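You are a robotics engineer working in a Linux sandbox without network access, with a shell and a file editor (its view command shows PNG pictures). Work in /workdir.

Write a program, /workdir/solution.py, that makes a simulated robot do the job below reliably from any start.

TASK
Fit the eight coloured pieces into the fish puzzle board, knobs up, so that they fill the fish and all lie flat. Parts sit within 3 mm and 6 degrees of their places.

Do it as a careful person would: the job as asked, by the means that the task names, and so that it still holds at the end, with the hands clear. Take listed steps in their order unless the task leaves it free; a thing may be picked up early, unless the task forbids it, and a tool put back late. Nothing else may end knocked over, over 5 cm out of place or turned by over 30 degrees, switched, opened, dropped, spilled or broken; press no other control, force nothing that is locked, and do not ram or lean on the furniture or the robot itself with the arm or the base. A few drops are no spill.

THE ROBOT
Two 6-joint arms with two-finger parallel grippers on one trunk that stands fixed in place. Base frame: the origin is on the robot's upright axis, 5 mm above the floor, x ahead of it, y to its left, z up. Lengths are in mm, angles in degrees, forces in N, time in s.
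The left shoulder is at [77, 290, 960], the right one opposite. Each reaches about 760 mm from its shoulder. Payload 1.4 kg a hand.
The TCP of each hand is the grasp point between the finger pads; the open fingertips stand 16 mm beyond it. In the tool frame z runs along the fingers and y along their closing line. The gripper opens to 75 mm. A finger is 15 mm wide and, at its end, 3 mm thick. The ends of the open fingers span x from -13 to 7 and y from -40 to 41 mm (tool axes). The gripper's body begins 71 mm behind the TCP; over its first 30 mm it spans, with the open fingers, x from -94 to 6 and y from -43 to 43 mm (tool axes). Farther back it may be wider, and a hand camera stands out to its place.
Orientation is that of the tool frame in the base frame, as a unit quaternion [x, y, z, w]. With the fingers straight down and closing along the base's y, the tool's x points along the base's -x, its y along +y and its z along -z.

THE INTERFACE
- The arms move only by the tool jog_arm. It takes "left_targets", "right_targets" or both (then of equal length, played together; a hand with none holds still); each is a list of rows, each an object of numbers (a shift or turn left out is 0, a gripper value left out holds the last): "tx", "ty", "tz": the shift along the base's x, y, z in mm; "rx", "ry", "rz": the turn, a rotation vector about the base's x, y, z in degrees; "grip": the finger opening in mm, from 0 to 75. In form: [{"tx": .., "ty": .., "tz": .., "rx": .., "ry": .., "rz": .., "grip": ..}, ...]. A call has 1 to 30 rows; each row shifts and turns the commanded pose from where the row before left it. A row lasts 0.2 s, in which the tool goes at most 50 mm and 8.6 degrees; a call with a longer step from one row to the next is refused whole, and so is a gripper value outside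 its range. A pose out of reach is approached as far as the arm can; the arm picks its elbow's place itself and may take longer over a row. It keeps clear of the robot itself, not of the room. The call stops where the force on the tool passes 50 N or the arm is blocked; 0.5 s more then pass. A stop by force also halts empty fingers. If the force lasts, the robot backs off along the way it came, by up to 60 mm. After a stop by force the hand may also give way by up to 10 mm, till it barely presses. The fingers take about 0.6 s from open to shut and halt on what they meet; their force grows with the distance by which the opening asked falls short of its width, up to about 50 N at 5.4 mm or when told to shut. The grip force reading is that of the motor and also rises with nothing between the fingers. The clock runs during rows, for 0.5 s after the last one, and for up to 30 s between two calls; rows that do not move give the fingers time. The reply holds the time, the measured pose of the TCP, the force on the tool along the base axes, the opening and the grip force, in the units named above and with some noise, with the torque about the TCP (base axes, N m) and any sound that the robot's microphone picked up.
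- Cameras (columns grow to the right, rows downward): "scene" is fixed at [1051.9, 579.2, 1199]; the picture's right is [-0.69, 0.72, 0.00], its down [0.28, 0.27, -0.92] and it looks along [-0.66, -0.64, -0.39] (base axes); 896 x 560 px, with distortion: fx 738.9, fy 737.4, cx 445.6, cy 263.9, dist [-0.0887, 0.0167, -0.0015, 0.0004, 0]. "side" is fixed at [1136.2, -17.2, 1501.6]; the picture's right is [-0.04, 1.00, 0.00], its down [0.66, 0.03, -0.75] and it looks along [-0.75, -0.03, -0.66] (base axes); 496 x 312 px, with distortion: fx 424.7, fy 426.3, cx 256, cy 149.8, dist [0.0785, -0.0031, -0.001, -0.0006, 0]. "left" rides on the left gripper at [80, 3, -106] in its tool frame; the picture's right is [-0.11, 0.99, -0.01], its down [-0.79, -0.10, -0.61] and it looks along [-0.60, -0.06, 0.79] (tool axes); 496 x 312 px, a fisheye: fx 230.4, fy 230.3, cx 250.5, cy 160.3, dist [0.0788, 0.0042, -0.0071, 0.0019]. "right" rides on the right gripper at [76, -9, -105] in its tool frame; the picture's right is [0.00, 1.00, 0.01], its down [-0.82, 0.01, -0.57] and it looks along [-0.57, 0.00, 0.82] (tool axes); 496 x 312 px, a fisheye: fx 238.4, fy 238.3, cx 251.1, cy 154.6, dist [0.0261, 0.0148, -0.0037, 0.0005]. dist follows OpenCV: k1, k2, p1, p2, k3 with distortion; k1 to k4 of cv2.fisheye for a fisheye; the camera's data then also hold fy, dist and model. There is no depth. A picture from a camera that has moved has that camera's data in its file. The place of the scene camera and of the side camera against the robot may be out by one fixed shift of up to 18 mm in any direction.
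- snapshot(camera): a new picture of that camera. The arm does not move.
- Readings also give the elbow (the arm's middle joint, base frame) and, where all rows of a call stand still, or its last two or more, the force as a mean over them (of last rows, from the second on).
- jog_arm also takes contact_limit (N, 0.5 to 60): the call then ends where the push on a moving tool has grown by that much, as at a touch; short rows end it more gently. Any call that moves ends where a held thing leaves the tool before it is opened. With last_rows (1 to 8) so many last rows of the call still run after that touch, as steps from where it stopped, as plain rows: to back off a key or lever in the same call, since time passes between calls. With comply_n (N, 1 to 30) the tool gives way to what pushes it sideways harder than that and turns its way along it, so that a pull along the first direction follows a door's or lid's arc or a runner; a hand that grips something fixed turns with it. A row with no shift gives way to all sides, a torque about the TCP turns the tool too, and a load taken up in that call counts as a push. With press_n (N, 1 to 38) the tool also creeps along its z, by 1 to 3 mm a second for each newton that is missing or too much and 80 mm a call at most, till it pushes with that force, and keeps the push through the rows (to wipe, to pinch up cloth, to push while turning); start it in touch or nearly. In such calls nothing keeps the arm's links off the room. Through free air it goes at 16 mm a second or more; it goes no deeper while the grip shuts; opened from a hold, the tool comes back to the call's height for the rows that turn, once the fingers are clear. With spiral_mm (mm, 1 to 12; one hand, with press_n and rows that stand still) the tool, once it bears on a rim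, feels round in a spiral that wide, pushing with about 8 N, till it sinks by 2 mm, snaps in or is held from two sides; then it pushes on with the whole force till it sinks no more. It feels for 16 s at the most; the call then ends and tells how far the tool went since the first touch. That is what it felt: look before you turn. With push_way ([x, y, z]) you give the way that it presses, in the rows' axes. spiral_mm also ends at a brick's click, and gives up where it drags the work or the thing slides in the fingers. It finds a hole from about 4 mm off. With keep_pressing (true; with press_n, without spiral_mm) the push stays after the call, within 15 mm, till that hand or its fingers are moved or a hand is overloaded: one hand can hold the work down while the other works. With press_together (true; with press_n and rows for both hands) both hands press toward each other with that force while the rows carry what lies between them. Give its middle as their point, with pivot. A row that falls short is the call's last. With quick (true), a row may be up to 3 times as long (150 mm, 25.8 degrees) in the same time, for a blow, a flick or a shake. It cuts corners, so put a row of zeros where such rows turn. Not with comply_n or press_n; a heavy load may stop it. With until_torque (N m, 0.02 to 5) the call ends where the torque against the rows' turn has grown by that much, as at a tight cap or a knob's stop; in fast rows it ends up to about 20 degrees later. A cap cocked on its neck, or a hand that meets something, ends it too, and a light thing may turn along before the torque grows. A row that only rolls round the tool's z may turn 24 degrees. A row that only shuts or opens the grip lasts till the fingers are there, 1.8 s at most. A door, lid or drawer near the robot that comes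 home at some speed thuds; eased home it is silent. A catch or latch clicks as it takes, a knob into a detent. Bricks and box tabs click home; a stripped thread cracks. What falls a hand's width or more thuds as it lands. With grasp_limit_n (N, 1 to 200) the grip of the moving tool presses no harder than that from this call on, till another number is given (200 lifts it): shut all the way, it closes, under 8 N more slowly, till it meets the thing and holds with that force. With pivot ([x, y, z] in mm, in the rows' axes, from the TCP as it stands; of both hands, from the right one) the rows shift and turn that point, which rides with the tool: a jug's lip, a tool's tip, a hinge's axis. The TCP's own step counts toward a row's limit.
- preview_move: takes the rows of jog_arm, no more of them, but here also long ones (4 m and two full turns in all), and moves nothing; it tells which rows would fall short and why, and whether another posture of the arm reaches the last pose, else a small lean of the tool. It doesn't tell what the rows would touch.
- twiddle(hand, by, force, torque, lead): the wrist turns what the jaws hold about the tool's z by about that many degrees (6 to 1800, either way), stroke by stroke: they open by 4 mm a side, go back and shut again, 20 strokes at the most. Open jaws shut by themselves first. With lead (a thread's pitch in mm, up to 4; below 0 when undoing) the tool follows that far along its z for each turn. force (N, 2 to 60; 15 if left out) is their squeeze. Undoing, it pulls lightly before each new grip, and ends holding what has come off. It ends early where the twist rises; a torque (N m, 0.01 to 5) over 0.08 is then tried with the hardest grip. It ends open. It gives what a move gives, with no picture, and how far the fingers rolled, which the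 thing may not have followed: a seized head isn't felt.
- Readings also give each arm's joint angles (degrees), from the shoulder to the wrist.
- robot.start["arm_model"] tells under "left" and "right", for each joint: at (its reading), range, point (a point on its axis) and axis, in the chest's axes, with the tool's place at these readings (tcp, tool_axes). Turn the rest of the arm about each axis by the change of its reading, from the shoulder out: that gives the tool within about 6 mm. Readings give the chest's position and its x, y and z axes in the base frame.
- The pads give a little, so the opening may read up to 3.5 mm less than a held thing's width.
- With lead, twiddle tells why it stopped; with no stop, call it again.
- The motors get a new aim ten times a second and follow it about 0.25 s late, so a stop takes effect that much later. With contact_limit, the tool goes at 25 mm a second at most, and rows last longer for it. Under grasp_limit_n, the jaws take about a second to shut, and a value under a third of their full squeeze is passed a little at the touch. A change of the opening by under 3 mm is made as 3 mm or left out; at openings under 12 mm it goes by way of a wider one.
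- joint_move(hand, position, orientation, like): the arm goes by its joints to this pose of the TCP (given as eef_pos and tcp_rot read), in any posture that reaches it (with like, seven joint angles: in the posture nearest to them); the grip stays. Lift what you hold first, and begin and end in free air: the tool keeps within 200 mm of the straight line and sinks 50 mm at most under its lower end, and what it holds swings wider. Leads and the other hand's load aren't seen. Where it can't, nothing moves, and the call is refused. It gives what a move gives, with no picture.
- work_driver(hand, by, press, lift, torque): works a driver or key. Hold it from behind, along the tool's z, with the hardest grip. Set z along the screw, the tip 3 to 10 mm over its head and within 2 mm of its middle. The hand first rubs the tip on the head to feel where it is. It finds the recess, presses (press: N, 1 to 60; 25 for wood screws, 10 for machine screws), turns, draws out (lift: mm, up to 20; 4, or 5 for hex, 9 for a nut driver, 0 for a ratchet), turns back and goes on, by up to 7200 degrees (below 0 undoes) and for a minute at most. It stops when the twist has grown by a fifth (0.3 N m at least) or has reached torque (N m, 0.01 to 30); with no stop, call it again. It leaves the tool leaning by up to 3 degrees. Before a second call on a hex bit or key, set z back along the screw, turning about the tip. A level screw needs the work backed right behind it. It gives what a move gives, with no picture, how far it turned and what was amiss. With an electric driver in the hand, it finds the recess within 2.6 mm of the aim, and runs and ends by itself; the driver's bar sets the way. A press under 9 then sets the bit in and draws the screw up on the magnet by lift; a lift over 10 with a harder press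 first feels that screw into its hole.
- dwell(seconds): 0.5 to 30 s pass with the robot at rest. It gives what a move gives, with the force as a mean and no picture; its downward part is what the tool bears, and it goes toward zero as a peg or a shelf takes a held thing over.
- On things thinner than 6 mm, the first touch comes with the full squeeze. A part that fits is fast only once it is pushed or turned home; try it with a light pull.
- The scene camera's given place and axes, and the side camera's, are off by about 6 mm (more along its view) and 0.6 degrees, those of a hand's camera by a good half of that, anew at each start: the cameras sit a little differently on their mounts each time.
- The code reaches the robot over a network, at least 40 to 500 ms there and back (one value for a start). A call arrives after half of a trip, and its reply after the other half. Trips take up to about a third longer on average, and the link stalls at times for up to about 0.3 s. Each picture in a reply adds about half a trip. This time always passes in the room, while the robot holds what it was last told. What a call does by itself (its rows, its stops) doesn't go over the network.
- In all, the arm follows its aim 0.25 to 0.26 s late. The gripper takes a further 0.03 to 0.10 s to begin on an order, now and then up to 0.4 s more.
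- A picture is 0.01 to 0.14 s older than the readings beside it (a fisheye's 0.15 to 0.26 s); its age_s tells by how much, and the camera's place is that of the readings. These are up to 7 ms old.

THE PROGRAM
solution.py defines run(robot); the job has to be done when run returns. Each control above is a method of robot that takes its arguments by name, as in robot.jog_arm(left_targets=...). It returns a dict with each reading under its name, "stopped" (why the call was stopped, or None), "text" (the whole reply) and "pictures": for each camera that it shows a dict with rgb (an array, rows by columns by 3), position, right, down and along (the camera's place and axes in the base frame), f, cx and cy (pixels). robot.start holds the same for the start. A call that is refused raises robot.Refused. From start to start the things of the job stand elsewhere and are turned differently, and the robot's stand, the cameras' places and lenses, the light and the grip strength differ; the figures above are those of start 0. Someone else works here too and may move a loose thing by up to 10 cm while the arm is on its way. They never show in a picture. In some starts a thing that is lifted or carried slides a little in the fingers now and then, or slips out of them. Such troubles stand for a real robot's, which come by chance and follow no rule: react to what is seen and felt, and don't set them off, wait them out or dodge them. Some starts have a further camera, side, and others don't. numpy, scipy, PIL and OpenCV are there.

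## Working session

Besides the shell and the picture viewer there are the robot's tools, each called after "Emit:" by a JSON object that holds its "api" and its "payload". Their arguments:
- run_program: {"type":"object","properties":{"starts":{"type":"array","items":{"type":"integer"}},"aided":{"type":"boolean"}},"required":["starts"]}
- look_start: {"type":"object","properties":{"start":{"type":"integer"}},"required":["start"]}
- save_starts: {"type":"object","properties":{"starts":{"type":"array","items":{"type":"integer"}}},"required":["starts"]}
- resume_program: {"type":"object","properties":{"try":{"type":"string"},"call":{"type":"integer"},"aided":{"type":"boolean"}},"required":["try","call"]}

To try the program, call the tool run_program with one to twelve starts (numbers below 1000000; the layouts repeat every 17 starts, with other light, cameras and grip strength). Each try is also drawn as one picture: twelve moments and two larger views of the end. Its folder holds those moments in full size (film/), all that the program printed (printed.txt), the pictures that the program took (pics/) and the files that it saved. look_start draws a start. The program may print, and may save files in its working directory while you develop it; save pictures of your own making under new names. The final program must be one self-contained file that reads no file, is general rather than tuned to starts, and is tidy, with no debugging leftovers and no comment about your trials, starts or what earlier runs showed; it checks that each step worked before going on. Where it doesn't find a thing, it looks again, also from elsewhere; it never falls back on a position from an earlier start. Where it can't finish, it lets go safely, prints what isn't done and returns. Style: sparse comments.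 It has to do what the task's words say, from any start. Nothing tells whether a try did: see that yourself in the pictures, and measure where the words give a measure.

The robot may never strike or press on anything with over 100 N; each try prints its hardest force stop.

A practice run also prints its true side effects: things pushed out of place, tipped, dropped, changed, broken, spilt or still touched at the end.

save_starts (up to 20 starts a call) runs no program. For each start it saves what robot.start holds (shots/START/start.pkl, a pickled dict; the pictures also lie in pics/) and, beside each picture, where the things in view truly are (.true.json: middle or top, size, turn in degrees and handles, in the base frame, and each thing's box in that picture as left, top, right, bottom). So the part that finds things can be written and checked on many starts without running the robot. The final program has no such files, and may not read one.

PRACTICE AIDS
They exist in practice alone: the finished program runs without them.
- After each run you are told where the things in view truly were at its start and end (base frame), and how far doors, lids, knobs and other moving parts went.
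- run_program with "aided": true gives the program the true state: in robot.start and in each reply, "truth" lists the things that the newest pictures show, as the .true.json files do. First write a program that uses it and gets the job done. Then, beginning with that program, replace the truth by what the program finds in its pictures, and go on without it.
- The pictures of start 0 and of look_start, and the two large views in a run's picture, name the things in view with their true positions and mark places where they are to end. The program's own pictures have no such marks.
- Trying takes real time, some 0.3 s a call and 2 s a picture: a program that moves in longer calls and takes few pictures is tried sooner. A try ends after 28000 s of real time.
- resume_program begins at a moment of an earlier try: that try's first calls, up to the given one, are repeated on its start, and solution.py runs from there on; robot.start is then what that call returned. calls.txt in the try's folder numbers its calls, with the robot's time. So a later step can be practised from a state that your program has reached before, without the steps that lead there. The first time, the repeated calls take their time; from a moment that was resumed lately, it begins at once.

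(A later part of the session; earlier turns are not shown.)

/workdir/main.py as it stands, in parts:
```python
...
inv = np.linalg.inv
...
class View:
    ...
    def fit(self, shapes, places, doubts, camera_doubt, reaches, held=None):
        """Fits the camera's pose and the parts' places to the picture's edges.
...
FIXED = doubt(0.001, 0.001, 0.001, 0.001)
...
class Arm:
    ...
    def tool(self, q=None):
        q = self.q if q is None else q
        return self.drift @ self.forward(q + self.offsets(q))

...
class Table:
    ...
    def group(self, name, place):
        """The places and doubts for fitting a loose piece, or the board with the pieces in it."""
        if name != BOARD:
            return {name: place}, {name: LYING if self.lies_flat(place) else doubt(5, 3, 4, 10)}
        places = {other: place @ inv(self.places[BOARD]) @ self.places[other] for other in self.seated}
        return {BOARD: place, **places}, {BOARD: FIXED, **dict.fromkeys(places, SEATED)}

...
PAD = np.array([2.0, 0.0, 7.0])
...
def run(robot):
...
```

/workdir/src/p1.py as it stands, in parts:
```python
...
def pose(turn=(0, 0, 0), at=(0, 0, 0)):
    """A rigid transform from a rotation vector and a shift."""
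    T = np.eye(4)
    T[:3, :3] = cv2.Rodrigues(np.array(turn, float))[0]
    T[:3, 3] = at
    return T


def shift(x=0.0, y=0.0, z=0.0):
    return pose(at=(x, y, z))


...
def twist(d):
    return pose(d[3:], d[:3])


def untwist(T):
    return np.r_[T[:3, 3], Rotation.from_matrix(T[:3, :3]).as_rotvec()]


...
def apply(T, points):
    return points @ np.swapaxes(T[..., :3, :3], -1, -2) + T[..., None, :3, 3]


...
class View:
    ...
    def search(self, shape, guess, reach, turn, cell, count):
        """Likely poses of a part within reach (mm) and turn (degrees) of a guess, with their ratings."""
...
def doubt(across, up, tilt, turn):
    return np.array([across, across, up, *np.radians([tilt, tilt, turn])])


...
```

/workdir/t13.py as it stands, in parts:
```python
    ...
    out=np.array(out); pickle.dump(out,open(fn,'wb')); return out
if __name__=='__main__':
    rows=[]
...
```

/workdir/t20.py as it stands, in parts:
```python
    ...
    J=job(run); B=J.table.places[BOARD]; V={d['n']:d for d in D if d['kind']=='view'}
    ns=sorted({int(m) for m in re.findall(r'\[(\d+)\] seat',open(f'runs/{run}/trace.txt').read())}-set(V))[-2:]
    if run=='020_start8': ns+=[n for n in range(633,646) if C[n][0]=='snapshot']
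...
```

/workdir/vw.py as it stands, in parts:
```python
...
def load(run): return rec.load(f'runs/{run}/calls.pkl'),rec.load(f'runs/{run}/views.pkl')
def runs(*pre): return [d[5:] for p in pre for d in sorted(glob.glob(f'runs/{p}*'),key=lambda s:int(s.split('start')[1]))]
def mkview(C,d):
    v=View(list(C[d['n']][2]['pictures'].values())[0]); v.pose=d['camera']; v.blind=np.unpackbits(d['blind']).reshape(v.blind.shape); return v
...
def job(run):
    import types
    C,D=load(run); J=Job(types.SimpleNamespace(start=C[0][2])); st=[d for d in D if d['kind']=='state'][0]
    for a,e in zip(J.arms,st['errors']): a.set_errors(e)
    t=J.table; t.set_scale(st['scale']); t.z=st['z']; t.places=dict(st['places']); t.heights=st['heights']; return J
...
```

```bash
cd /workdir && cat -n src/p4.py | sed -n 1,330p
```

```text
     1	
     2	
     3	NEAR_STATIONS = (320, 60, 0), (310, 240, -5), (310, 430, -5)
     4	FAR_STATIONS = (450, 430, 7), (470, 240, 7), (440, 60, 12)
     5	
     6	# Points around the fingers, the gripper's body and the hand camera, in the tool's frame.
     7	GRIPPER = np.array([
     8	    (x, side * y, z) for side in (-1, 1) for x, y, z in [
     9	        (-15, 18, -6), (-32, 22, -22), (-52, 30, -43), (-72, 40, -62), (0, 28, -25), (-10, 46, -55), (-96, 46, -69),
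    10	        (-96, 0, -69), (-45, 48, -69), (-96, 46, -140), (-45, 55, -170), (74, 22, -86), (102, 22, -100)]])
    11	PAD = np.array([2.0, 0.0, 7.0])
    12	YAWS, LEANS = np.arange(0, 360, 10), np.array([-10, 0, 8, 15, 21, 26, 31, 36, 41, 45])
    13	HOVER, HIGH, WIDE = 45, 215, 32
    14	WRIST, LOWERING, WHOLE_ARM = [3, 4, 5], [1, 3, 4, 5], [0, 1, 2, 3, 4, 5]
    15	TRIES = 6
    16	
    17	
    18	class Job:
    19	    def __init__(self, robot):
    20	        self.robot = robot
    21	        self.arms = [Arm(robot, "left"), Arm(robot, "right")]
    22	        self.arm = None
    23	        self.table = Table()
    24	        self.failed, self.clearest = {}, {}
    25	
    26	    def go_high(self, x, y, lean, yaw=0):
    27	        arm, z = self.arm, self.table.z + HIGH
    28	        arm.drift = np.eye(4)
    29	        arm.follow(arm.route(tool_pose((x, arm.side * y, z), arm.side * yaw, lean), z), grip=None if arm.held else 75)
    30	
    31	    def use(self, arm):
    32	        """Only one arm is over the table at a time; the other waits at its side."""
    33	        if self.arm not in (None, arm):
    34	            self.go_high(260, 420, 5, 25)
    35	        self.arm = arm
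    36	        if arm:
    37	            arm.settle_aim()
    38	
    39	    def survey(self, arm, stations):
    40	        self.use(arm)
    41	        for station in stations:
    42	            with suppress(Trouble):
    43	                self.go_high(*station)
    44	                yield arm.look()
    45	
    46	    def views_of(self, arm, centre, count, lowest=125):
    47	        """Looks at a point from above, then from postures that differ as much as can be."""
    48	        self.use(arm)
    49	        arm.drift = np.eye(4)
    50	        draws = np.random.default_rng(0).uniform([-250, -300, lowest, -140, -20], [80, 300, 230, 140, 35], (3000, 5))
    51	        draws = draws[draws[:, 2] > np.interp(length(draws[:, :2]), [100, 220], [lowest, 205])]
    52	        poses = np.array([tool_pose(np.r_[centre, self.table.z] + d[:3], *d[3:]) for d in draws])
    53	        q, slack = arm.inverse(poses)
    54	        seen = apply(inv(poses @ arm.mount), np.r_[centre, self.table.z][None])[:, 0]
    55	        bearing = seen[:, :2] / length(seen)[:, None]
    56	        good = (slack > 8) & (length((bearing - [0, -0.15]) / [0.4, 0.2]) < 1) & (seen[:, 2] > 0)
    57	        good &= (poses[:, 0, 3] > min(300, centre[0])) & (arm.side * poses[:, 1, 3] > -150) & (abs(q[:, 5]) < 1.5)
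    58	        q, poses = q[good] * [2, 2, 1, 1, 1, 0.5], poses[good]
    59	        apart = 1e3 - length((poses @ arm.mount)[:, :2, 3] - centre) - length(seen[good])
    60	        for _ in range(min(count, len(q))):
    61	            chosen = apart.argmax()
    62	            apart = np.minimum(apart, length(q - q[chosen]))
    63	            with suppress(Trouble):
    64	                height = arm.tool()[2, 3] if length(arm.tool()[:2, 3] - centre) < 220 else self.table.z + HIGH
    65	                arm.follow(arm.route(poses[chosen], max(poses[chosen, 2, 3], height)), grip=75)
    66	                yield arm.look()
    67	
    68	    def sightings(self, views):
    69	        """The board as each view shows it, in the camera's frame and at nominal size."""
    70	        table, found = self.table, []
    71	        for view in views:
    72	            place = table.sight_board(view)
    73	            trace('sight', view.arm.hand, None if place is None else place[:3, 3]) #DEV
    74	            if place is not None:
    75	                table.places[BOARD] = level(place, table.z)
    76	                seen = inv(view.pose) @ place
    77	                seen[:3, 3] /= table.scale
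    78	                found.append((view, seen))
    79	        return found
    80	
    81	    def get_bearings(self):
    82	        """Calibrates the arms on the board, then finds the pieces and the room around them."""
    83	        table = self.table
    84	        for arm in self.arms[::-1]:
    85	            self.use(arm)
    86	        views = [view for arm in self.arms for view in self.survey(arm, NEAR_STATIONS + FAR_STATIONS)]
    87	        sightings = self.sightings(views[::-1])
    88	        if not sightings:
    89	            raise Trouble("the board is not to be seen")
    90	        table.calibrate(self.arms, sightings, [])
    91	        for _ in range(3):
    92	            closer = [view for arm in self.arms[::-1] for view in self.views_of(arm, table.places[BOARD][:2, 3], 6)]
    93	            sightings += self.sightings(closer)
    94	            own_views = [[view for view in views + closer if view.arm is arm] for arm in self.arms]
    95	            tips = [(own[0], find_fingertips(own)) for own in own_views]
    96	            misfits = table.calibrate(self.arms, sightings, [tip for tip in tips if tip[1] is not None])
    97	            trace('calibrated', table.z, table.scale, table.places[BOARD][:3, 3], misfits) #DEV
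    98	            if np.mean(misfits < 12) > 0.7:
    99	                break
   100	            sightings = sightings[-1:]
   101	        for view in views + closer:
   102	            view.pose = view.arm.tool(view.q) @ view.arm.mount
   103	        for name in PIECES:
   104	            self.spot_piece(name, views)
   105	        table.map_room(views + closer)
   106	        keep(kind='state', errors=[a.errors for a in self.arms], scale=table.scale, z=table.z, places=table.places, heights=table.heights) #DEV
   107	
   108	    def spot_piece(self, name, views, near=None):
   109	        """Goes through views until one shows the piece clearly; tells whether it was found."""
   110	        table, best = self.table, (0.5 if name == "white" else 0.68, None)
   111	        for view in views:
   112	            matches = [best, table.find_lying(name, view)]
   113	            if near is not None and matches[1][0] < 0.85:
   114	                share, place = table.find_perched(name, view, near)
   115	                matches.append((share - 0.08, place))
   116	            best = max(matches, key=lambda match: match[0])
   117	            if best[0] > 0.8:
   118	                break
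   119	        trace('found', name, best[0], None if best[1] is None else (best[1][:3, 3], tilt_of(best[1]))) #DEV
   120	        if best[1] is not None:
   121	            table.places[name] = best[1]
   122	            table.lost.discard(name)
   123	        return best[1] is not None
   124	
   125	    def locate(self, name):
   126	        """Looks for a piece around where it was last, then all over the table."""
   127	        if name in self.table.places:
   128	            last = self.table.places[name][:2, 3]
   129	            if self.spot_piece(name, self.views_of(self.arms[int(last[1] < 0)], last, 3, 185), last):
   130	                return
   131	        everywhere = (view for arm in self.arms for view in self.survey(arm, NEAR_STATIONS + FAR_STATIONS))
   132	        if not self.spot_piece(name, everywhere):
   133	            raise Trouble(f"the {name} piece is not to be seen")
   134	
   135	    def find_board(self):
   136	        """Looks down on the board, which may have been moved. Returns the view, aligned with it."""
   137	        table, centre = self.table, self.table.places[BOARD][:2, 3]
   138	        for view in self.views_of(self.arms[int(centre[1] < 0)], centre, 6):
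   139	            place = table.sight_board(view)
   140	            if place is not None:
   141	                table.move_board(place)
   142	                view.pose = table.places[BOARD] @ inv(place) @ view.pose
   143	                return view
   144	        raise Trouble("the board is not to be seen")
   145	
   146	    def look_closely(self, name):
   147	        """Judges a piece's seat from near by, from other sides as long as it is unclear."""
   148	        table, verdict = self.table, None
   149	        poses = shift(z=20) @ table.home(name) @ self.grasps(name)
   150	        costs = np.array([self.stance_costs(arm, name, poses) + (LEANS / 14) ** 2 for arm in self.arms])
   151	        for _ in range(3):
   152	            hand, yaw, lean = np.unravel_index(costs.argmin(), costs.shape)
   153	            if verdict is None and costs.min() < np.inf:
   154	                costs[hand, np.cos(np.radians(YAWS - YAWS[yaw])) > 0.8] = np.inf
   155	                with suppress(Trouble):
   156	                    self.use(self.arms[hand])
   157	                    self.hover_over(poses[yaw, lean], 75)
   158	                    verdict = table.judge_seat(name, self.observe(BOARD, True))
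   159	        return verdict
   160	
   161	    def inspect(self):
   162	        """Sees which pieces truly sit in the board."""
   163	        table, view = self.table, self.find_board()
   164	        verdicts = {name: table.judge_seat(name, view) for name in PIECES if name in (*table.seated, *table.lost)}
   165	        for name, verdict in verdicts.items():
   166	            if verdict != (name in table.seated):
   167	                table.note_seat(name, self.look_closely(name))
   168	
   169	    def grasps(self, name):
   170	        """The tool's poses on a knob for all yaws and leans, in the piece's frame."""
   171	        poses = np.array([[tool_pose((0, 0, 0), yaw, lean) for lean in LEANS] for yaw in YAWS])
   172	        points = apply(poses, np.array([PAD, (5.5, 0, 16), (-9, 0, 16)]))
   173	        poses[..., :2, 3] = -points[..., 0, :2]
   174	        poses[..., 2, 3] = self.table.shapes[name].top + 2.5 - points[..., 2].min(-1)
   175	        return poses
   176	
   177	    def stance_costs(self, arm, name, poses, fine=False):
   178	        """How awkward it is to work in each of some tool poses; infinite where it can't be done."""
   179	        q, slack = arm.inverse(poses)
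   180	        points = apply(poses, GRIPPER)
   181	        cost = (np.maximum(22 - slack, 0) / 7) ** 2 + self.table.overlap(points - [0, 0, 3], name) / 3
   182	        cost += (np.maximum(200 - points[..., 0].min(-1), 0) / 35) ** 2
   183	        # A nearly straight elbow is unsteady.
   184	        cost += (np.maximum(75 - np.degrees(q[..., 2]), 0) / (13 if fine else 35)) ** 2
   185	        return np.where((slack > 8) & (arm.inverse(shift(z=25) @ poses)[1] > 5), cost, np.inf)
   186	
   187	    def plan(self, name):
   188	        """The next leg of a piece's way home, as (arm, grasp, place to put it down or None for home)."""
   189	        table = self.table
   190	        grasps, spots = self.grasps(name), table.free_spots(name)
   191	        turned = (np.arange(len(YAWS))[:, None] + np.arange(len(YAWS))) % len(YAWS)
   192	        options, there, onward = [], [], []
   193	        for arm in self.arms:
   194	            take = self.stance_costs(arm, name, table.places[name] @ grasps) + ((LEANS - 8) / 35) ** 2
   195	            put = self.stance_costs(arm, name, table.home(name) @ grasps, True) + (LEANS / 14) ** 2
   196	            for failed in self.failed.get((name, arm), []):
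   197	                take += 4 * (np.trace(grasps[..., :3, :3] @ failed[:3, :3].T, axis1=2, axis2=3) > 2.85)
   198	            best = np.unravel_index((take + put).argmin(), take.shape)
   199	            options.append(((take + put)[best], arm, grasps[best], None))
   200	            if len(spots):
   201	                at_spots = self.stance_costs(arm, name, spots[:, None, None] @ grasps)[:, turned]
   202	                there.append(take + at_spots)
   203	                onward.append((at_spots + put).min((2, 3)))
   204	        for arm, cost in zip(self.arms, there):
   205	            cost = cost + np.min(onward, 0)[..., None, None] + 3
   206	            spot, turn, *best = np.unravel_index(cost.argmin(), cost.shape)
   207	            options.append((cost.min(), arm, grasps[tuple(best)], spots[spot] @ flat(0, 0, 0, np.radians(YAWS[turn]))))
   208	        cost, *leg = min(options, key=lambda option: option[0])
   209	        trace('PLAN', name, cost, leg[0].hand, 'lean', -np.degrees(np.arcsin(leg[1][2, 0])), None if leg[2] is None else leg[2][:2, 3]) #DEV
   210	        if cost == np.inf:
   211	            raise Trouble(f"the {name} piece or its place is out of reach")
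   212	        return leg
   213	
   214	    def hover_over(self, target, grip=None):
   215	        """Goes to a pose above the target on the lowest way that is clear."""
   216	        arm, table = self.arm, self.table
   217	        arm.drift = np.eye(4)
   218	        points = np.r_[GRIPPER, fingertips(arm.opening)]
   219	        if arm.held:
   220	            points = np.r_[points, apply(arm.in_hand, table.shapes[arm.held].lower[::10])]
   221	        routes = [arm.route(shift(z=HOVER) @ target, table.z + height) for height in (70, 90, 110, 135, 165, 205)]
   222	        risks = [table.overlap(apply(route, points) - [0, 0, 12], arm.held).sum() for route in routes]
   223	        arm.follow(routes[np.argmin(risks + 3 * np.arange(len(routes)))], 25 if arm.held else 40, grip)
   224	
   225	    def rise(self, height=HOVER):
   226	        self.arm.straight(shift(z=height) @ self.arm.tool())
   227	
   228	    def grips_knob(self):
   229	        return -4.5 < self.arm.opening - 2 * KNOB_RADIUS * self.table.scale < 2
   230	
   231	    def track_held(self, view):
   232	        """Finds the held piece in the picture again; it may have slid or swung in the fingers."""
   233	        arm, shapes, name = self.arm, self.table.shapes, self.arm.held
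   234	        if not self.grips_knob():
   235	            raise Trouble(f"the {name} piece is not in the hand")
   236	
   237	        def refine(guess, slide, tilt):
   238	            _, places, shares = view.fit(shapes, {name: guess}, {name: doubt(slide, slide, tilt, 3 * slide)}, FIXED,
   239	                                         (7, 5, 3, 2, 2) if slide > 1 else (3, 2, 2))
   240	            return shares[name] - 0.04 * slide - 0.015 * tilt, places[name]
   241	
   242	        expected = arm.tool() @ arm.in_hand #DEV
   243	        matches = [refine(arm.tool() @ arm.in_hand, 0.2, 0.2)]
   244	        for swing, tilt in (0, 0.25), (0, 4), (15, 4), (-15, 4), (30, 4), (-30, 4):
   245	            swung = arm.tool() @ shift(*PAD) @ pose((0, np.radians(swing), 0)) @ shift(*-PAD) @ arm.in_hand
   246	            guesses = [swung] + [place for _, place in view.search(shapes[name], swung, 10, 30, 1, 3)]
   247	            matches += [refine(guess, 2, tilt) for guess in guesses]
   248	            share, place = max(matches, key=lambda match: match[0])
   249	            if share > 0.7:
   250	                break
   251	        trace('held', name, round(share, 2), np.argmax([m[0] for m in matches]), untwist(inv(expected) @ place) * [1, 1, 1, 57.3, 57.3, 57.3], arm.opening) #DEV
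   252	        if share > 0.4:
   253	            arm.in_hand = inv(arm.tool()) @ place
   254	
   255	    def observe(self, anchor, afresh=False):
   256	        """Looks at the board or a loose piece and updates where it, the hand and what that holds are."""
   257	        arm, table, view = self.arm, self.table, self.arm.look()
   258	
   259	        def match(guess):
   260	            places, doubts = table.group(anchor, guess)
   261	            if arm.held:
   262	                places[arm.held], doubts[arm.held] = arm.tool() @ arm.in_hand, doubt(0.15, 0.15, 0.15, 0.3)
   263	            return view.fit(table.shapes, places, doubts, doubt(3, 3, 0.5, 0.5), (6, 4, 3, 2, 2), arm.held)
   264	
   265	        fits = [] if afresh else [match(table.places[anchor])]
   266	        if afresh or any(fits[0][2][name] < self.clearest[name] - 0.08 for name in (anchor, arm.held) if name):
   267	            if arm.held:
   268	                self.track_held(view)
   269	            found = view.search(table.shapes[anchor], table.places[anchor], 15, 4 if anchor == BOARD else 15, 1.3, 3)
   270	            fits = [match(guess) for guess in [table.places[anchor]] + [place for _, place in found]]
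   271	        camera, places, shares = max(fits, key=lambda fit: fit[2][anchor])
   272	        keep(kind='view', hand=arm.hand, camera=camera, places=places, shares=shares, blind=np.packbits(view.blind), held=arm.held, scale=table.scale, tool=camera @ inv(arm.mount)) #DEV
   273	        if shares[anchor] < 0.5:
   274	            trace('lost', anchor, shares) #DEV
   275	            raise Trouble(f"lost sight of the {anchor}" + " piece" * (anchor != BOARD))
   276	        self.clearest = {name: max(share, 0 if afresh else self.clearest[name] - 0.02) for name, share in shares.items()}
   277	        # A mismatch along the table is put down to the parts, one in height or tilt to the arm.
   278	        slide = level(view.pose @ inv(camera) @ places[anchor]) @ inv(level(places[anchor]))
   279	        table.places.update({name: slide @ place for name, place in places.items()})
   280	        arm.drift, view.pose = slide @ camera @ inv(view.pose) @ arm.drift, slide @ camera
   281	        if arm.held:
   282	            arm.in_hand = inv(arm.tool()) @ table.places[arm.held]
   283	        self.sh = shares #DEV
   284	        return view
   285	
   286	    def pick(self, name, grasp):
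   287	        arm, table = self.arm, self.table
   288	        self.hover_over(table.places[name] @ grasp, WIDE)
   289	        if not self.observe(name, True).has_colour(name, table.shapes[name], table.places[name]):
   290	            raise Trouble(f"the {name} piece is not where it was")
   291	        arm.straight(shift(z=2) @ table.places[name] @ grasp)
   292	        for step in range(12):
   293	            self.observe(name, step == 0)
   294	            error = difference(table.places[name] @ grasp @ shift(*PAD), arm.tool() @ shift(*PAD))
   295	            closing = arm.tool()[:3, 1]
   296	            across, between = np.cross(closing, error[:3])[2], closing @ error[:3]
   297	            trace('pick', error * [1, 1, 1, 57.3, 57.3, 57.3], round(self.sh[name], 2), arm.drift[2] @ arm.tool()[:, 3] - arm.tool()[2, 3]) #DEV
   298	            if max(abs(across), abs(between) / 1.5, -error[2]) < 1.3 + 0.15 * step:
   299	                break
   300	            low = error[2] > 1.5
   301	            wanted = arm.correction(error, arm.tool()[:3, 3], LOWERING if error[2] < -1.3 else WRIST)
   302	            arm.nudge(wanted, not low, relief=low * (1 + 0.1 * step))
   303	        else:
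   304	            raise Trouble(f"could not bring the fingers to the {name} knob")
   305	        arm.play([arm.q], 0)
   306	        arm.held, arm.in_hand = name, inv(arm.tool()) @ shift(*-closing * between) @ table.places[name]
   307	        self.track_held(arm.look())
   308	        self.rise()
   309	
   310	    def release(self):
   311	        arm = self.arm
   312	        if arm.held:
   313	            self.table.places[arm.held], arm.held = arm.tool() @ arm.in_hand, None
   314	            arm.play([arm.q], 2 * KNOB_RADIUS * self.table.scale + 3)
   315	            arm.grip(WIDE - 6)
   316	        self.rise()
   317	
   318	    def put_down(self, spot):
   319	        arm, name = self.arm, self.arm.held
   320	        self.hover_over(spot @ inv(arm.in_hand))
   321	        self.track_held(arm.look())
   322	        arm.straight(shift(z=-2) @ spot @ inv(arm.in_hand), 7)
   323	        self.release()
   324	        self.table.places[name] = spot
   325	        self.observe(name, True)
   326	
   327	    def set_aside(self):
   328	        """Puts the held piece down where that is easiest."""
   329	        arm, table = self.arm, self.table
   330	        spots = table.free_spots(arm.held)[:, None] @ np.array([flat(0, 0, 0, yaw) for yaw in np.radians(YAWS)])
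```

```bash
cd /workdir && cat -n src/p4.py | sed -n '331,$p'
```

```text
   331	        cost = self.stance_costs(arm, arm.held, spots @ inv(arm.in_hand))
   332	        cost += length(spots[..., :2, 3] - arm.tool()[:2, 3]) / 200
   333	        if not np.isfinite(cost).any():
   334	            raise Trouble(f"no room to put the {arm.held} piece down")
   335	        self.put_down(spots.reshape(-1, 4, 4)[cost.argmin()])
   336	
   337	    def steer_in(self, offset):
   338	        """Lowers the held piece between its neighbours, then into the recess. False if it stays on an edge."""
   339	        arm, table, name = self.arm, self.table, self.arm.held
   340	        shape, lowest, presses, drags, last_off = table.shapes[name], np.inf, 0, 0, np.inf
   341	        neighbours = [other for other in table.seated if table.gaps(name, table.home(name), [other]).min() < 5]
   342	        arm.straight(shift(z=(shape.top if neighbours else table.depth) + 5) @ table.home(name) @ inv(arm.in_hand), 7)
   343	        for step in range(36):
   344	            self.observe(BOARD, step == 0)
   345	            place = table.places[name]
   346	            heights = table.heights_over_floor(name, place)
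   347	            if heights.mean() < table.depth - 2.3 and heights.max() < table.depth - 0.5:
   348	                return True
   349	            upper = bool(neighbours) and heights.mean() > shape.top - 1.5
   350	            error = difference(offset @ (table.roomiest(name, neighbours) if upper else table.home(name)), place)
   351	            gap = table.gaps(name, inv(offset) @ place, neighbours if upper else [BOARD]).min()
   352	            off = length(error[:2]) + 0.7 * abs(error[5]) * shape.radius
   353	            clear = heights.min() - (shape.top if upper else table.depth)
   354	            if heights.mean() < lowest - 0.6:
   355	                lowest, presses = heights.mean(), 0
   356	            drags, last_off = (drags + 1) * (abs(off - last_off) < 0.25 * off), np.inf
   357	            trace('ins', error * [1, 1, 1, 57.3, 57.3, 57.3], 'gap %.2f clear %.1f sh %.2f %.2f' % (gap, clear, self.sh[BOARD], self.sh[name]), presses, drags) #DEV
   358	
   359	            def turns(joints, sink=0.0):
   360	                return arm.correction(np.r_[error[:2], -sink, error[3:]], place[:3, 3], joints)
   361	
   362	            if presses > 3 or drags > 4:
   363	                return False
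   364	            if clear > 2.5 and length(error[3:5]) > np.radians(1.5 + 0.1 * step):
   365	                arm.nudge(turns(WHOLE_ARM, max(0, clear - 5)))
   366	            elif off < 0.4 or (gap > 0.25 and off < 1.5):
   367	                presses += clear < 1
   368	                if presses > 2:
   369	                    arm.wiggle(turns(LOWERING, presses))
   370	                else:
   371	                    arm.nudge(turns(LOWERING, max(2, 0.6 * clear)), clear > 1, [1, 1 + 0.2 * (presses > 1), 1, 1, 1, 1])
   372	            elif clear > 3.5:
   373	                arm.nudge(turns(LOWERING, 0.75 * (clear - 2)))
   374	            else:
   375	                touching, last_off = clear < 0.8 or drags > 1, off
   376	                arm.nudge(turns(WRIST), not touching, 1 + 0.15 * drags, touching * (1 + 0.2 * drags))
   377	        return False
   378	
   379	    def insert(self):
   380	        arm, table, name = self.arm, self.table, self.arm.held
   381	        self.hover_over(table.home(name) @ inv(arm.in_hand))
   382	        self.observe(BOARD, True)
   383	        trace('posture', np.degrees(arm.inverse(table.home(name) @ inv(arm.in_hand))[0])) #DEV
   384	        for attempt in range(5):
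   385	            if self.steer_in(shift(*0.5 * (attempt > 0) * np.array([np.cos(2.4 * attempt), np.sin(2.4 * attempt)]))):
   386	                break
   387	            self.rise(15)
   388	        else:
   389	            raise Trouble(f"the {name} piece does not go in")
   390	        for step in range(3):
   391	            error = difference(table.home(name), table.places[name])
   392	            trace('in', error * [1, 1, 1, 57.3, 57.3, 57.3]) #DEV
   393	            if length(error[:2]) < 0.6 and abs(error[5]) < np.radians(0.8):
   394	                break
   395	            arm.nudge(arm.correction(error, table.places[name][:3, 3], WRIST), False, 1.1 + 0.3 * step)
   396	            self.observe(BOARD)
   397	        self.release()
   398	        table.note_seat(name, True)
   399	        if not table.judge_seat(name, self.observe(BOARD, True)):
   400	            table.note_seat(name, self.look_closely(name))
   401	
   402	    def fit_piece(self, name):
   403	        if name in self.table.lost:
   404	            self.locate(name)
   405	        for _ in range(4):
   406	            arm, grasp, spot = self.plan(name)
   407	            self.use(arm)
   408	            self.failed.setdefault((name, arm), []).append(grasp)
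   409	            self.pick(name, grasp)
   410	            if spot is None:
   411	                return self.insert()
   412	            self.put_down(spot)
   413	            self.failed[name, arm].pop()
   414	
   415	    def recover(self, name):
   416	        """Empties the hand after a step has failed, and looks at what a carried piece may have done to the board."""
   417	        arm, table, carried = self.arm, self.table, self.arm.held
   418	        table.lost.add(name)
   419	        if carried and self.grips_knob():
   420	            with suppress(Trouble):
   421	                self.rise(30)
   422	                self.inspect()
   423	                self.set_aside()
   424	        self.release()
   425	        if carried or name in table.seated:
   426	            self.inspect()
   427	
   428	    def work(self):
   429	        table, tries = self.table, dict.fromkeys(PIECES, 0)
   430	        self.get_bearings()
   431	
   432	        def waiting():
   433	            return [name for name in PIECES if name not in table.seated and tries[name] < TRIES]
   434	
   435	        while waiting():
   436	            name = min(waiting(), key=lambda name: 2 * tries[name] // TRIES)
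   437	            tries[name] += 1
   438	            try:
   439	                self.fit_piece(name)
   440	            except Trouble as trouble:
   441	                print(f"Trying again: {trouble}.")
   442	                trace('TROUBLE', trouble) #DEV
   443	                with suppress(Trouble):
   444	                    self.recover(name)
   445	            if not waiting():
   446	                self.inspect()
   447	
   448	
   449	def run(robot):
   450	    job = Job(robot)
   451	    try:
   452	        job.work()
   453	    except (Trouble, robot.Refused) as trouble:
   454	        print(f"Giving up: {trouble}.")
   455	    with suppress(Trouble, robot.Refused):
   456	        if job.arm.held:
   457	            job.set_aside()
   458	    with suppress(Trouble, robot.Refused):
   459	        job.use(None)
   460	    missing = [name for name in PIECES if name not in job.table.seated]
   461	    print("Not in the board: " + ", ".join(missing) + "." if missing else "All eight pieces sit flat in the board.")
```

```bash
cd /workdir && cat vw.py && cat ed.py && cat tr.sh && for r in runs/018_* runs/019_* runs/020_*; do grep -H " held " $r/trace.txt | awk -v r=$r '{print}' ; done | python3 -c "
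import sys,re
n=0
for l in sys.stdin:
    m=re.search(r'held (\w+) ([\d.-]+) (\d+) \[(.*)\]',l)
    if not m: continue
    n+=1
    v=[float(x) for x in m.group(4).replace(',',' ').split()]
    if int(m.group(3))>4 or max(abs(v[3]),abs(v[4]))>2: print(l.strip()[5:150])
print(n)
"
```

```text
# helpers to rebuild views from recorded runs
import rec,glob,functools,main
from main import *
main.trace=lambda *a:None; main.keep=lambda **k:None
@functools.lru_cache(2)
def load(run): return rec.load(f'runs/{run}/calls.pkl'),rec.load(f'runs/{run}/views.pkl')
def runs(*pre): return [d[5:] for p in pre for d in sorted(glob.glob(f'runs/{p}*'),key=lambda s:int(s.split('start')[1]))]
def mkview(C,d):
    v=View(list(C[d['n']][2]['pictures'].values())[0]); v.pose=d['camera']; v.blind=np.unpackbits(d['blind']).reshape(v.blind.shape); return v
def get(run,n):
    C,D=load(run); d=[d for d in D if d['kind']=='view' and d['n']==n][0]; return mkview(C,d),d
def job(run):
    import types
    C,D=load(run); J=Job(types.SimpleNamespace(start=C[0][2])); st=[d for d in D if d['kind']=='state'][0]
    for a,e in zip(J.arms,st['errors']): a.set_errors(e)
    t=J.table; t.set_scale(st['scale']); t.z=st['z']; t.places=dict(st['places']); t.heights=st['heights']; return J
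def raw(run,J,n):
    "view as Arm.look would give with no drift"
    import types
    C,D=load(run); h=C[n][1]['camera']; a=J.arms[h=='right']; m=n
    while C[m][0]=='snapshot' or isinstance(C[m][2],str): m-=1
    a.read(C[m][2]); a.drift=np.eye(4); a.robot=types.SimpleNamespace(snapshot=lambda camera:C[n][2]); J.arm=a; return a.look()
class F:
    def __init__(s,n): s.f=f'/workdir/src/p{n}.py'; s.p=open(s.f).read()
    def rep(s,a,b):
        assert s.p.count(a)==1,(s.p.count(a),a); s.p=s.p.replace(a,b); open(s.f,'w').write(s.p)
    def cut(s,a,b,new):
        i=s.p.index(a); j=s.p.index(b,i) if b else len(s.p); s.p=s.p[:i]+new+s.p[j:]; open(s.f,'w').write(s.p)
#!/bin/bash
# tr.sh run from to
grep -v sight runs/$1/trace.txt | awk -v a=${2:-0} -v b=${3:-99999} '{n=substr($1,2)+0} n>=a&&n<=b' | sed -E 's/([0-9]\.[0-9]{2})[0-9]+/\1/g; s/ +/ /g; s/\[ /[/g; s/np.float64//g; s/([^0-9])0\./\1./g' | cut -c1-170
018_start0/trace.txt:[478] held red 0.72 24 [-0.03  0.06 -0.15  0.06  0.02  0.11] 11.2
018_start1/trace.txt:[397] held green 0.57 24 [ 1.03 -2.79  1.38  0.45 -0.23 -1.95] 11.3
018_start1/trace.txt:[399] held green 0.56 24 [-1.66  1.48 -0.48  0.05  0.29  3.15] 11.3
018_start1/trace.txt:[401] held green 0.59 24 [ 1.62 -1.35  0.38  0.37 -0.26 -3.15] 11.3
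018_start4/trace.txt:[127] held teal 0.64 24 [-1.27  0.87  1.09  0.17 -0.01 -0.06] 12.5
018_start4/trace.txt:[256] held orange 0.62 24 [ 0.08 -0.   -0.05  0.03  0.28 -0.04] 12.6
018_start4/trace.txt:[314] held red 0.7 24 [ 0.33  0.13 -0.55 -0.14 -0.18  0.05] 12.5
018_start4/trace.txt:[366] held green 0.74 24 [-0.69  2.49  2.08  0.47  0.54 -0.37] 12.6
018_start4/trace.txt:[368] held green 0.75 24 [-0.82  0.84  0.77  0.49  0.39 -0.24] 12.6
020_start2/trace.txt:[68] held yellow 0.8 9 [-1.24 -1.61 -8.51 -5.07  5.75  0.02] 12.3
020_start28/trace.txt:[1137] held purple 0.79 5 [  1.43   0.27  -0.04   2.04 -10.73   0.07] 10.8
020_start28/trace.txt:[2783] held green 0.71 5 [ 0.27 -2.28 -4.25 -9.55 -6.03 -4.51] 10.8
020_start28/trace.txt:[3223] held purple 0.71 13 [-0.46 -0.59  3.02 -3.62 -3.39 -1.47] 10.8
020_start6/trace.txt:[134] held teal 0.74 5 [-0.23  0.14 -7.58  2.45  8.55 -2.13] 11.8
020_start7/trace.txt:[130] held teal 0.78 24 [  1.72  -0.44  -0.03  -2.1  -10.14  -0.07] 12.0
020_start8/trace.txt:[600] held green 0.51 8 [ -0.78  -3.39  -0.25 -10.43  -0.22   2.52] 12.7
618
```

```bash
cd /workdir && ./tr.sh 020_start2 58 90; echo ======; ./tr.sh 020_start6 120 160; echo =====; ./tr.sh 020_start8 588 625; cat show.py
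```

```text
[61] pick [2.56 2.02 -.75 .62 -.23 .29] .91 -.05
[63] pick [.69 .55 -.4 .35 .11 .07] .94 -.32
[65] held yellow .9 0 [.2 .19 .07 -.14 -.05 .22] 12.3
[68] held yellow .8 9 [-1.24 -1.61 -8.51 -5.07 5.75 .02] 12.3
[68] posture [41.13 38.71 94.46 30.45 90.91 -6.93]
[70] held yellow .9 0 [-.01 .09 .03 -.08 .05 -.12] 12.3
[70] ins [2.35 -3.18 -6.45 -.72 -.79 -.04] gap -2.78 clear -.3 sh .94 .91 0 0
[72] ins [. -.82 -6.5 -.22 -.23 -.03] gap .18 clear .3 sh .95 .99 0 0
[74] ins [-.02 -.4 -6.53 -.15 -.24 -.01] gap .54 clear .4 sh .95 .97 0 0
[76] ins [-.35 -.09 -5.08 -.15 -.23 -.04] gap .41 clear -1.1 sh .94 .99 0 0
[78] in [-.25 .09 -3.6 -.16 -.3 -.04]
[82] seat yellow .95 [.12 .15 .16 -.29 .11 -.02] .32
[82] PLAN teal 1.41 left lean -10.00 None
[86] pick [2.21 -1.89 -1.64 .75 -.48 .05] .9 -.34
[88] pick [.74 -1.11 2.22 1.72 -.18 -.2 ] .92 -1.24
[90] held teal .92 0 [.61 .74 .12 -.19 . .04] 12.5
======
[124] pick [-2.63 -.21 -3.58 .34 .38 -.08] .9 -1.01
[126] pick [-1.55 2.41 -2.46 .88 -.09 -.04] .87 -1.35
[128] pick [.53 -.91 .42 .04 -.65 .01] .87 -1.50
[130] held teal .81 0 [.09 .01 .02 .02 .06 -.45] 12.2
[134] held teal .74 5 [-.23 .14 -7.58 2.45 8.55 -2.13] 11.8
[134] posture [23.72 48.23 78.99 50.86 81.69 94.64]
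[136] held teal .89 0 [-.08 -.08 -.03 .03 .01 -.05] 11.8
[136] ins [-1.26 -2.36 -14.21 -.89 -.28 -.63] gap -1.52 clear 2.6 sh .99 .91 0 0
[138] ins [-.99 .22 -15.2 -.15 -.2 .02] gap -.25 clear 4.0 sh .99 .88 0 0
[140] ins [.11 -.1 -12.81 -.38 -.62 .06] gap .34 clear 1.3 sh .99 .82 0 0
[142] ins [.82 -.22 -9.74 -.44 -1. .08] gap -.04 clear -1.9 sh 1.00 .87 0 0
[144] ins [.81 -.15 -9.73 -.41 -.97 .06] gap -.03 clear -1.9 sh 1.00 .87 0 1
[146] ins [.45 -.02 -9.72 -.37 -.89 .06] gap .21 clear -1.9 sh 1.00 .90 0 0
[148] ins [.29 .08 -9.73 -.36 -.83 .06] gap .28 clear -1.8 sh 1.00 .89 0 0
[150] ins [.58 -.08 -6.38 -.48 -1.02 .26] gap 1.25 clear -.0 sh 1.00 .91 0 0
[152] held teal .74 0 [.11 -.1 -.07 -.03 .03 .06] 11.8
[152] in [1.1 -.08 -2.22 -.66 -1.37 -.02]
[154] held teal .74 0 [. -.03 -.01 -.05 -. .03] 11.8
[154] in [1.07 -.06 -2.19 -.58 -1.46 -.03]
[156] in [.66 -.28 -2.27 -.72 -1.42 -.01]
[158] held teal .72 0 [-.01 .03 .03 -.03 . -.13] 11.8
=====
[588] seat green .90 [.84 -.57 3.2 2.05 -1.98 .21] 4.56
[590] found green .84 (array([445.62, -63.06, 763.87]), (8.06))
[590] PLAN green .05 right lean 7.01e-15 None
[594] pick [2.45 .35 -4.44 .07 1.2 .41] .62 1.62
[596] pick [2.88 1.12 1.99 .83 .59 .44] .6 1.56
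[598] pick [1.94 -.32 2.72 13.01 -.66 -1.41] .55 .32
[600] held green .51 8 [-.78 -3.39 -.25 -10.43 -.22 2.52] 12.7
[603] held green .77 0 [.4 .58 -.16 -.59 -.02 .22] 12.6
[603] posture [35.53 51.96 75.14 56.13 90.52 -78.87]
[605] held green .85 0 [-.02 -.01 -.22 -.48 -.06 -.02] 12.6
[605] ins [-.73 -4.1 -17.28 .25 .23 .02] gap -1.31 clear 5.8 sh .99 .89 0 0
[607] ins [1.63 -.31 -14.31 1.41 -.37 -.11] gap -1.06 clear 2.6 sh .99 .92 0 0
[609] ins [.13 -.35 -14.36 1.67 -.01 -.2 ] gap .13 clear 2.6 sh .99 .93 0 0
[611] ins [.65 .09 -14.91 1.99 -.12 .14] gap -.18 clear 3.1 sh .99 .92 0 0
[613] ins [1.88 -1.46 -11.33 .92 -.82 -.07] gap -1.95 clear -.5 sh .98 .91 0 0
[615] ins [-.06 -1.12 -11.46 1.31 -.32 -.23] gap -.13 clear -.2 sh .98 .92 0 0
[617] held green .81 0 [-.01 -.01 -.09 -.27 .02 -.07] 12.6
[617] ins [.53 .33 -11.55 2.05 -.42 .19] gap -.01 clear -.3 sh .98 .82 0 0
[619] ins [-.03 -.1 -11.46 2.01 -.3 -. ] gap .24 clear -.4 sh .98 .91 0 0
[621] ins [.27 .09 -7.7 2.02 -.35 -.49] gap .79 clear 1.3 sh .99 .95 0 0
[623] ins [-.02 -.37 -4.56 2.06 -.25 -.17] gap .40 clear -1.9 sh .99 .97 0 0
[625] in [.8 .64 -.59 2.52 -.53 -.07]
import sys,rec
from main import *
run=sys.argv[1]; C=rec.load(f'runs/{run}/calls.pkl'); V={d['n']:d for d in rec.load(f'runs/{run}/views.pkl') if d['kind']=='view'}
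crop=sys.argv[2]=='c'; ims=[]; S=None; k=3 if crop else 1.5
for n in map(int,sys.argv[3:]):
    while C[n][0]!='snapshot': n-=1
    v=View(list(C[n][2]['pictures'].values())[0]); im=cv2.resize(cv2.resize(v.rgb,(496,312)),None,fx=k,fy=k,interpolation=cv2.INTER_CUBIC)
    if n in V:
        d=V[n]; S=S or {m:Shape(m,d['scale']) for m in(BOARD,*PIECES)}; v.blind=np.unpackbits(d['blind']).reshape(v.blind.shape); P={m:inv(d['camera'])@p for m,p in d['places'].items()}
        for m in P:
            for p in v.project(apply(P[m],v.visible_edges(S,P,m)[0])): cv2.circle(im,np.rint(((p+.5)*k-.5)*16).astype(int),10,(255,0,255) if m==d['held'] else (0,255,0),-1,cv2.LINE_AA,4)
    if crop: im=im[50*k:220*k,130*k:370*k].copy()
    cv2.putText(im,str(n),(10,30),0,1,(255,0,0),2); ims.append(im)
if len(ims)%2 and len(ims)>1: ims.append(ims[0]*0)
cv2.imwrite('my/b.png',np.vstack([np.hstack(ims[i:i+2]) for i in range(0,len(ims),2)])[...,::-1])
```

```bash
cd /workdir && ./tr.sh 020_start7 108 150; echo ======; ./tr.sh 020_start28 1125 1145; echo; ./tr.sh 018_start1 385 405; echo;  ./tr.sh 018_start4 355 372
```

```text
[108] ins [.49 .8 -12.11 .01 -.6 -.1 ] gap -.27 clear .9 sh .91 .94 0 0
[110] ins [.64 -. -12.34 -.16 -.64 -.16] gap -.04 clear 1.0 sh .92 .94 0 0
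[112] ins [-1.15 -.2 -12.38 -.23 -.36 .06] gap -.42 clear 1.2 sh .92 .93 0 0
[114] ins [.89 .05 -12.24 -.14 -.89 .01] gap -.15 clear .8 sh .91 .94 0 0
[116] ins [.86 .61 -12.21 -.04 -.81 .15] gap -.30 clear .9 sh .91 .94 0 1
[118] ins [-.23 .33 -12.14 -.05 -.62 -.17] gap .43 clear .9 sh .93 .94 0 0
[120] ins [-.02 -.31 -10.82 -.07 -.73 -.02] gap .25 clear -.5 sh .91 .88 0 0
[122] ins [-.67 .76 -8.35 .25 -.65 .3 ] gap .41 clear 2.4 sh .94 1.00 0 0
[124] ins [.1 .51 -5.14 .15 -.9 -.28] gap 1.07 clear -.9 sh .91 .98 0 0
[126] ins [-.99 -.36 -4.96 -.12 -.63 -.19] gap -.23 clear -1.0 sh .93 .99 1 0
[128] ins [.51 -.08 -4.81 -.02 -1.09 -.04] gap 1.10 clear -1.4 sh .91 1.00 1 0
[130] held teal .78 24 [1.72 -.44 -.03 -2.1 -10.14 -.07] 12.0
[130] ins [.58 2.39 -.52 10.52 -1.03 .08] gap 2.36 clear -10.5 sh .92 .91 0 0
[132] ins [.23 .96 -1.1 10.05 -.83 -.02] gap 1.40 clear -9.7 sh .93 .93 0 0
[134] ins [-.22 .26 -.53 9.8 -.66 -.15] gap .69 clear -10.2 sh .92 .93 1 0
[136] ins [-.25 .22 -.44 9.8 -.7 -.23] gap .65 clear -10.3 sh .92 .93 2 0
[138] ins [-.29 .19 -.38 9.76 -.72 -.36] gap .61 clear -10.3 sh .93 .95 3 0
[140] ins [-.25 .15 -.36 9.78 -.84 -.35] gap .62 clear -10.3 sh .92 .93 4 0
[143] held teal .85 0 [.55 .1 .07 -.03 .18 .07] 12.0
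[143] ins [.99 4.15 -6.01 1.05 -.87 -.06] gap 3.58 clear -.3 sh .91 .88 0 0
[145] ins [-.05 1.66 -7.84 -.23 -.12 -.37] gap 1.50 clear 2.1 sh .92 .95 0 0
[147] ins [-.42 1.51 -7.62 -.15 -.36 -.08] gap 1.03 clear 1.7 sh .93 .97 0 1
[149] ins [-.44 1.51 -7.63 -.2 -.39 -.08] gap 1.02 clear 1.7 sh .93 .96 0 2
======
[1125] seat yellow .94 [-.71 -.84 -.35 -. -.44 -.01] -.19
[1125] seat teal .92 [-1.46 -1.55 1.09 .99 .16 -.08] 1.44
[1125] seat white 1.0 [-.4 -.77 -.29 .4 -.31 .83] .15
[1125] seat orange .83 [-.84 .19 -1.15 .09 -.62 -.59] -.91
[1125] seat blue .84 [-1.58 .49 .62 .26 -1.08 1.39] 1.15
[1125] seat red .88 [-.35 .87 .04 .39 -1.45 .03] .97
[1125] seat green colour [148.02 122.79 94.15] [133.78 83.9 60.38]
[1125] PLAN purple 3.0 left lean 7.99 [360. 56.]
[1130] pick [1.55 -.23 -2.68 .26 .26 .14] .9 -.46
[1132] pick [-.14 -.72 .86 .48 .52 .06] .89 -1.14
[1134] held purple .92 0 [.16 .41 .08 -.05 .08 .2 ] 10.8
[1137] held purple .79 5 [1.43 .27 -.04 2.04 -10.73 .07] 10.8
[1142] PLAN purple .05 right lean 7.01e-15 None

[385] ins [1.29 -.69 -5.17 -.17 -.74 .31] gap .40 clear -.5 sh 1.00 .95 .0
[387] ins [.68 .49 -5.29 .23 -.5 .09] gap .22 clear -.3 sh 1.00 .94 .5
[389] ins [.82 -.09 -5.32 .03 -.51 .04] gap .75 clear -.3 sh 1.00 .93 1.0
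[391] ins [-.65 .05 -4.4 .19 -.2 .14] gap -.02 clear -1.2 sh 1.00 .92 .0
[393] ins [-.68 .03 -4.36 .22 -.25 .18] gap -.07 clear -1.3 sh 1.00 .92 .5
[395] ins [.22 -.09 -4.23 .2 -.41 -.27] gap .82 clear -1.4 sh 1.00 .97 1.0
[397] held green .57 24 [1.03 -2.79 1.38 .45 -.23 -1.95] 11.3
[397] in [2.15 1.56 -1.37 .31 .2 2.24]
[399] held green .56 24 [-1.66 1.48 -.48 .05 .29 3.15] 11.3
[399] in [1.12 -.85 -.84 -.06 .2 -2.39]
[401] held green .59 24 [1.62 -1.35 .38 .37 -.26 -3.15] 11.3
[401] in [1.51 1.46 -1.32 .11 .72 2.41]

[356] ins [2.73 .79 -11.62 .22 -.5 .13] gap -1.95 clear .2 sh .81 .86 0
[358] ins [1.77 .35 -11.72 .24 -.33 -.21] gap -.89 clear .4 sh .80 .86 .5
[360] ins [1.93 .28 -11.68 .29 -.36 -.19] gap -1.10 clear .3 sh .84 .86 .5
[362] ins [-.05 -.68 -11.76 .06 .1 .01] gap -.02 clear .5 sh .84 .87 .5
[364] ins [-.08 -.12 -11.77 .26 .08 .12] gap .17 clear .5 sh .84 .88 .5
[366] held green .74 24 [-.69 2.49 2.08 .47 .54 -.37] 12.6
[366] ins [2.33 -2.37 -7.11 -.04 -1.04 -.17] gap -2.06 clear .6 sh .81 .75 .0
[368] held green .75 24 [-.82 .84 .77 .49 .39 -.24] 12.6
[368] ins [1.72 -2.69 -7.92 -.48 -1.09 .76] gap -2.88 clear 1.3 sh .84 .75 .0
[370] ins [1.76 -2.91 -8. -.6 -1.16 .83] gap -3.15 clear 1.3 sh .84 .77 .0
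[372] ins [1.58 -3.12 -8.06 -.68 -1.18 .88] gap -3.29 clear 1.3 sh .84 .78 .0
```

```bash
cd /workdir && cat > t22.py <<'E'
from vw import *
import re,sys
from multiprocessing import Pool
def one(run):
    out=[]
    J=job(run); S=J.table.shapes; C,D=load(run)
    V={d['n']:d for d in D if d['kind']=='view'}
    for l in open(f'runs/{run}/trace.txt'):
        m=re.search(r'\[(\d+)\] held (\w+) ([\d.-]+) (\d+) \[(.*)\]',l)
        if not m: continue
        n=int(m.group(1)); name=m.group(2); tw=np.array([float(x) for x in m.group(5).split()])/[1,1,1,57.3,57.3,57.3]
        if n not in V or (int(m.group(4))==0): continue
        d=V[n]; v=mkview(C,d); tool=d['tool']; exp=d['places'][name]@inv(twist(tw)); ih=inv(tool)@exp
        def refine(guess,slide,tilt):
            _,p,s=v.fit(S,{name:guess},{name:doubt(slide,slide,tilt,3*slide)},FIXED,(7,5,3,2,2) if slide>1 else (3,2,2))
            return s[name],p[name]
        res=[refine(exp,.2,.2)]
        for swing,tilt in (0,.25),(0,4),(15,4),(-15,4):
            sw=tool@shift(*PAD)@pose((0,np.radians(swing),0))@shift(*-PAD)@ih
            gs=[sw]+[p for _,p in v.search(S[name],sw,10,30,1,3)]
            res.append(max([refine(g,2,tilt) for g in gs],key=lambda m:m[0]))
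        def desc(p):
            # motion in the tool frame of the point at the pads
            M=inv(tool)@p@inv(exp)@tool
            mv=apply(M,PAD[None])[0]-PAD; r=np.degrees(untwist(M)[3:])
            return '(%4.1f %4.1f %4.1f|%3.0f %3.0f %3.0f)'%(*mv,*r)
        b=max(res[2:],key=lambda m:m[0])
        out.append('%s@%d %-6s stay %.2f slide %.2f%s swing %.2f%s'%(run.replace('_start','_'),n,name,res[0][0],res[1][0],desc(res[1][1]),b[0],desc(b[1])))
    return out
if __name__=='__main__':
    with Pool(6) as p:
        for o in p.imap(one,runs('019','020')): print('\n'.join(o)) if o else 0
E
nproc; OMP_NUM_THREADS=1 timeout 550 python t22.py
```

```text
2multiprocessing.pool.RemoteTraceback: 
"""
Traceback (most recent call last):
  File "/workdir/t22.py", line 6, in one
    J=job(run); S=J.table.shapes; C,D=load(run)
  File "/workdir/vw.py", line 14, in job
    C,D=load(run); J=Job(types.SimpleNamespace(start=C[0][2])); st=[d for d in D if d['kind']=='state'][0]
                                                                   ~~~~~~~~~~~~~~~~~~~~~~~~~~~~~~~~~~~~^^^
IndexError: list index out of range
"""

The above exception was the direct cause of the following exception:

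Traceback (most recent call last):
  File "/workdir/t22.py", line 32, in <module>
    for o in p.imap(one,runs('019','020')): print('\n'.join(o)) if o else 0
             ~~~~~~^^^^^^^^^^^^^^^^^^^^^^^
IndexError: list index out of range
```

```bash
cd /workdir && sed -i "s/runs('019','020')/[r for r in runs('019','020') if r!='019_start2']/; s/Pool(6)/Pool(2)/" t22.py && OMP_NUM_THREADS=1 timeout 550 python t22.py
```

```text
019_15@444 green  stay 0.82 slide 0.87( 0.4  0.1 -0.7|  0   0   0) swing 0.92( 0.4  0.5 -1.4|  1   2   1)
020_2@68 yellow stay 0.17 slide 0.54( 8.6 -2.5  5.1| -0   0  -4) swing 0.95( 0.2 -0.3  8.7|  0   8   0)
020_5@271 orange stay 0.58 slide 0.80( 0.9 -0.4 -2.8| -0   0  -0) swing 0.80( 0.5 -0.8 -0.3| -4  -2  -1)
020_6@134 teal   stay 0.21 slide 0.53( 3.8  0.5  4.5| -0  -0   1) swing 0.88( 3.1 -0.6  8.4| -2 -10   2)
020_7@130 teal   stay 0.69 slide 0.68( 0.9 -0.3  0.4| -0  -0   0) swing 0.75( 1.2 -0.4  0.5| -1  -3  -0)
020_7@406 orange stay 0.63 slide 0.70( 0.7  0.4 -1.1|  1   0   1) swing 0.69( 0.9  0.5 -1.7|  1   1   1)
020_9@163 white  stay 0.78 slide 0.90( 0.6  0.0 -0.4|  0   0   1) swing 0.91( 0.7 -0.0 -0.8| -1   2   1)
```

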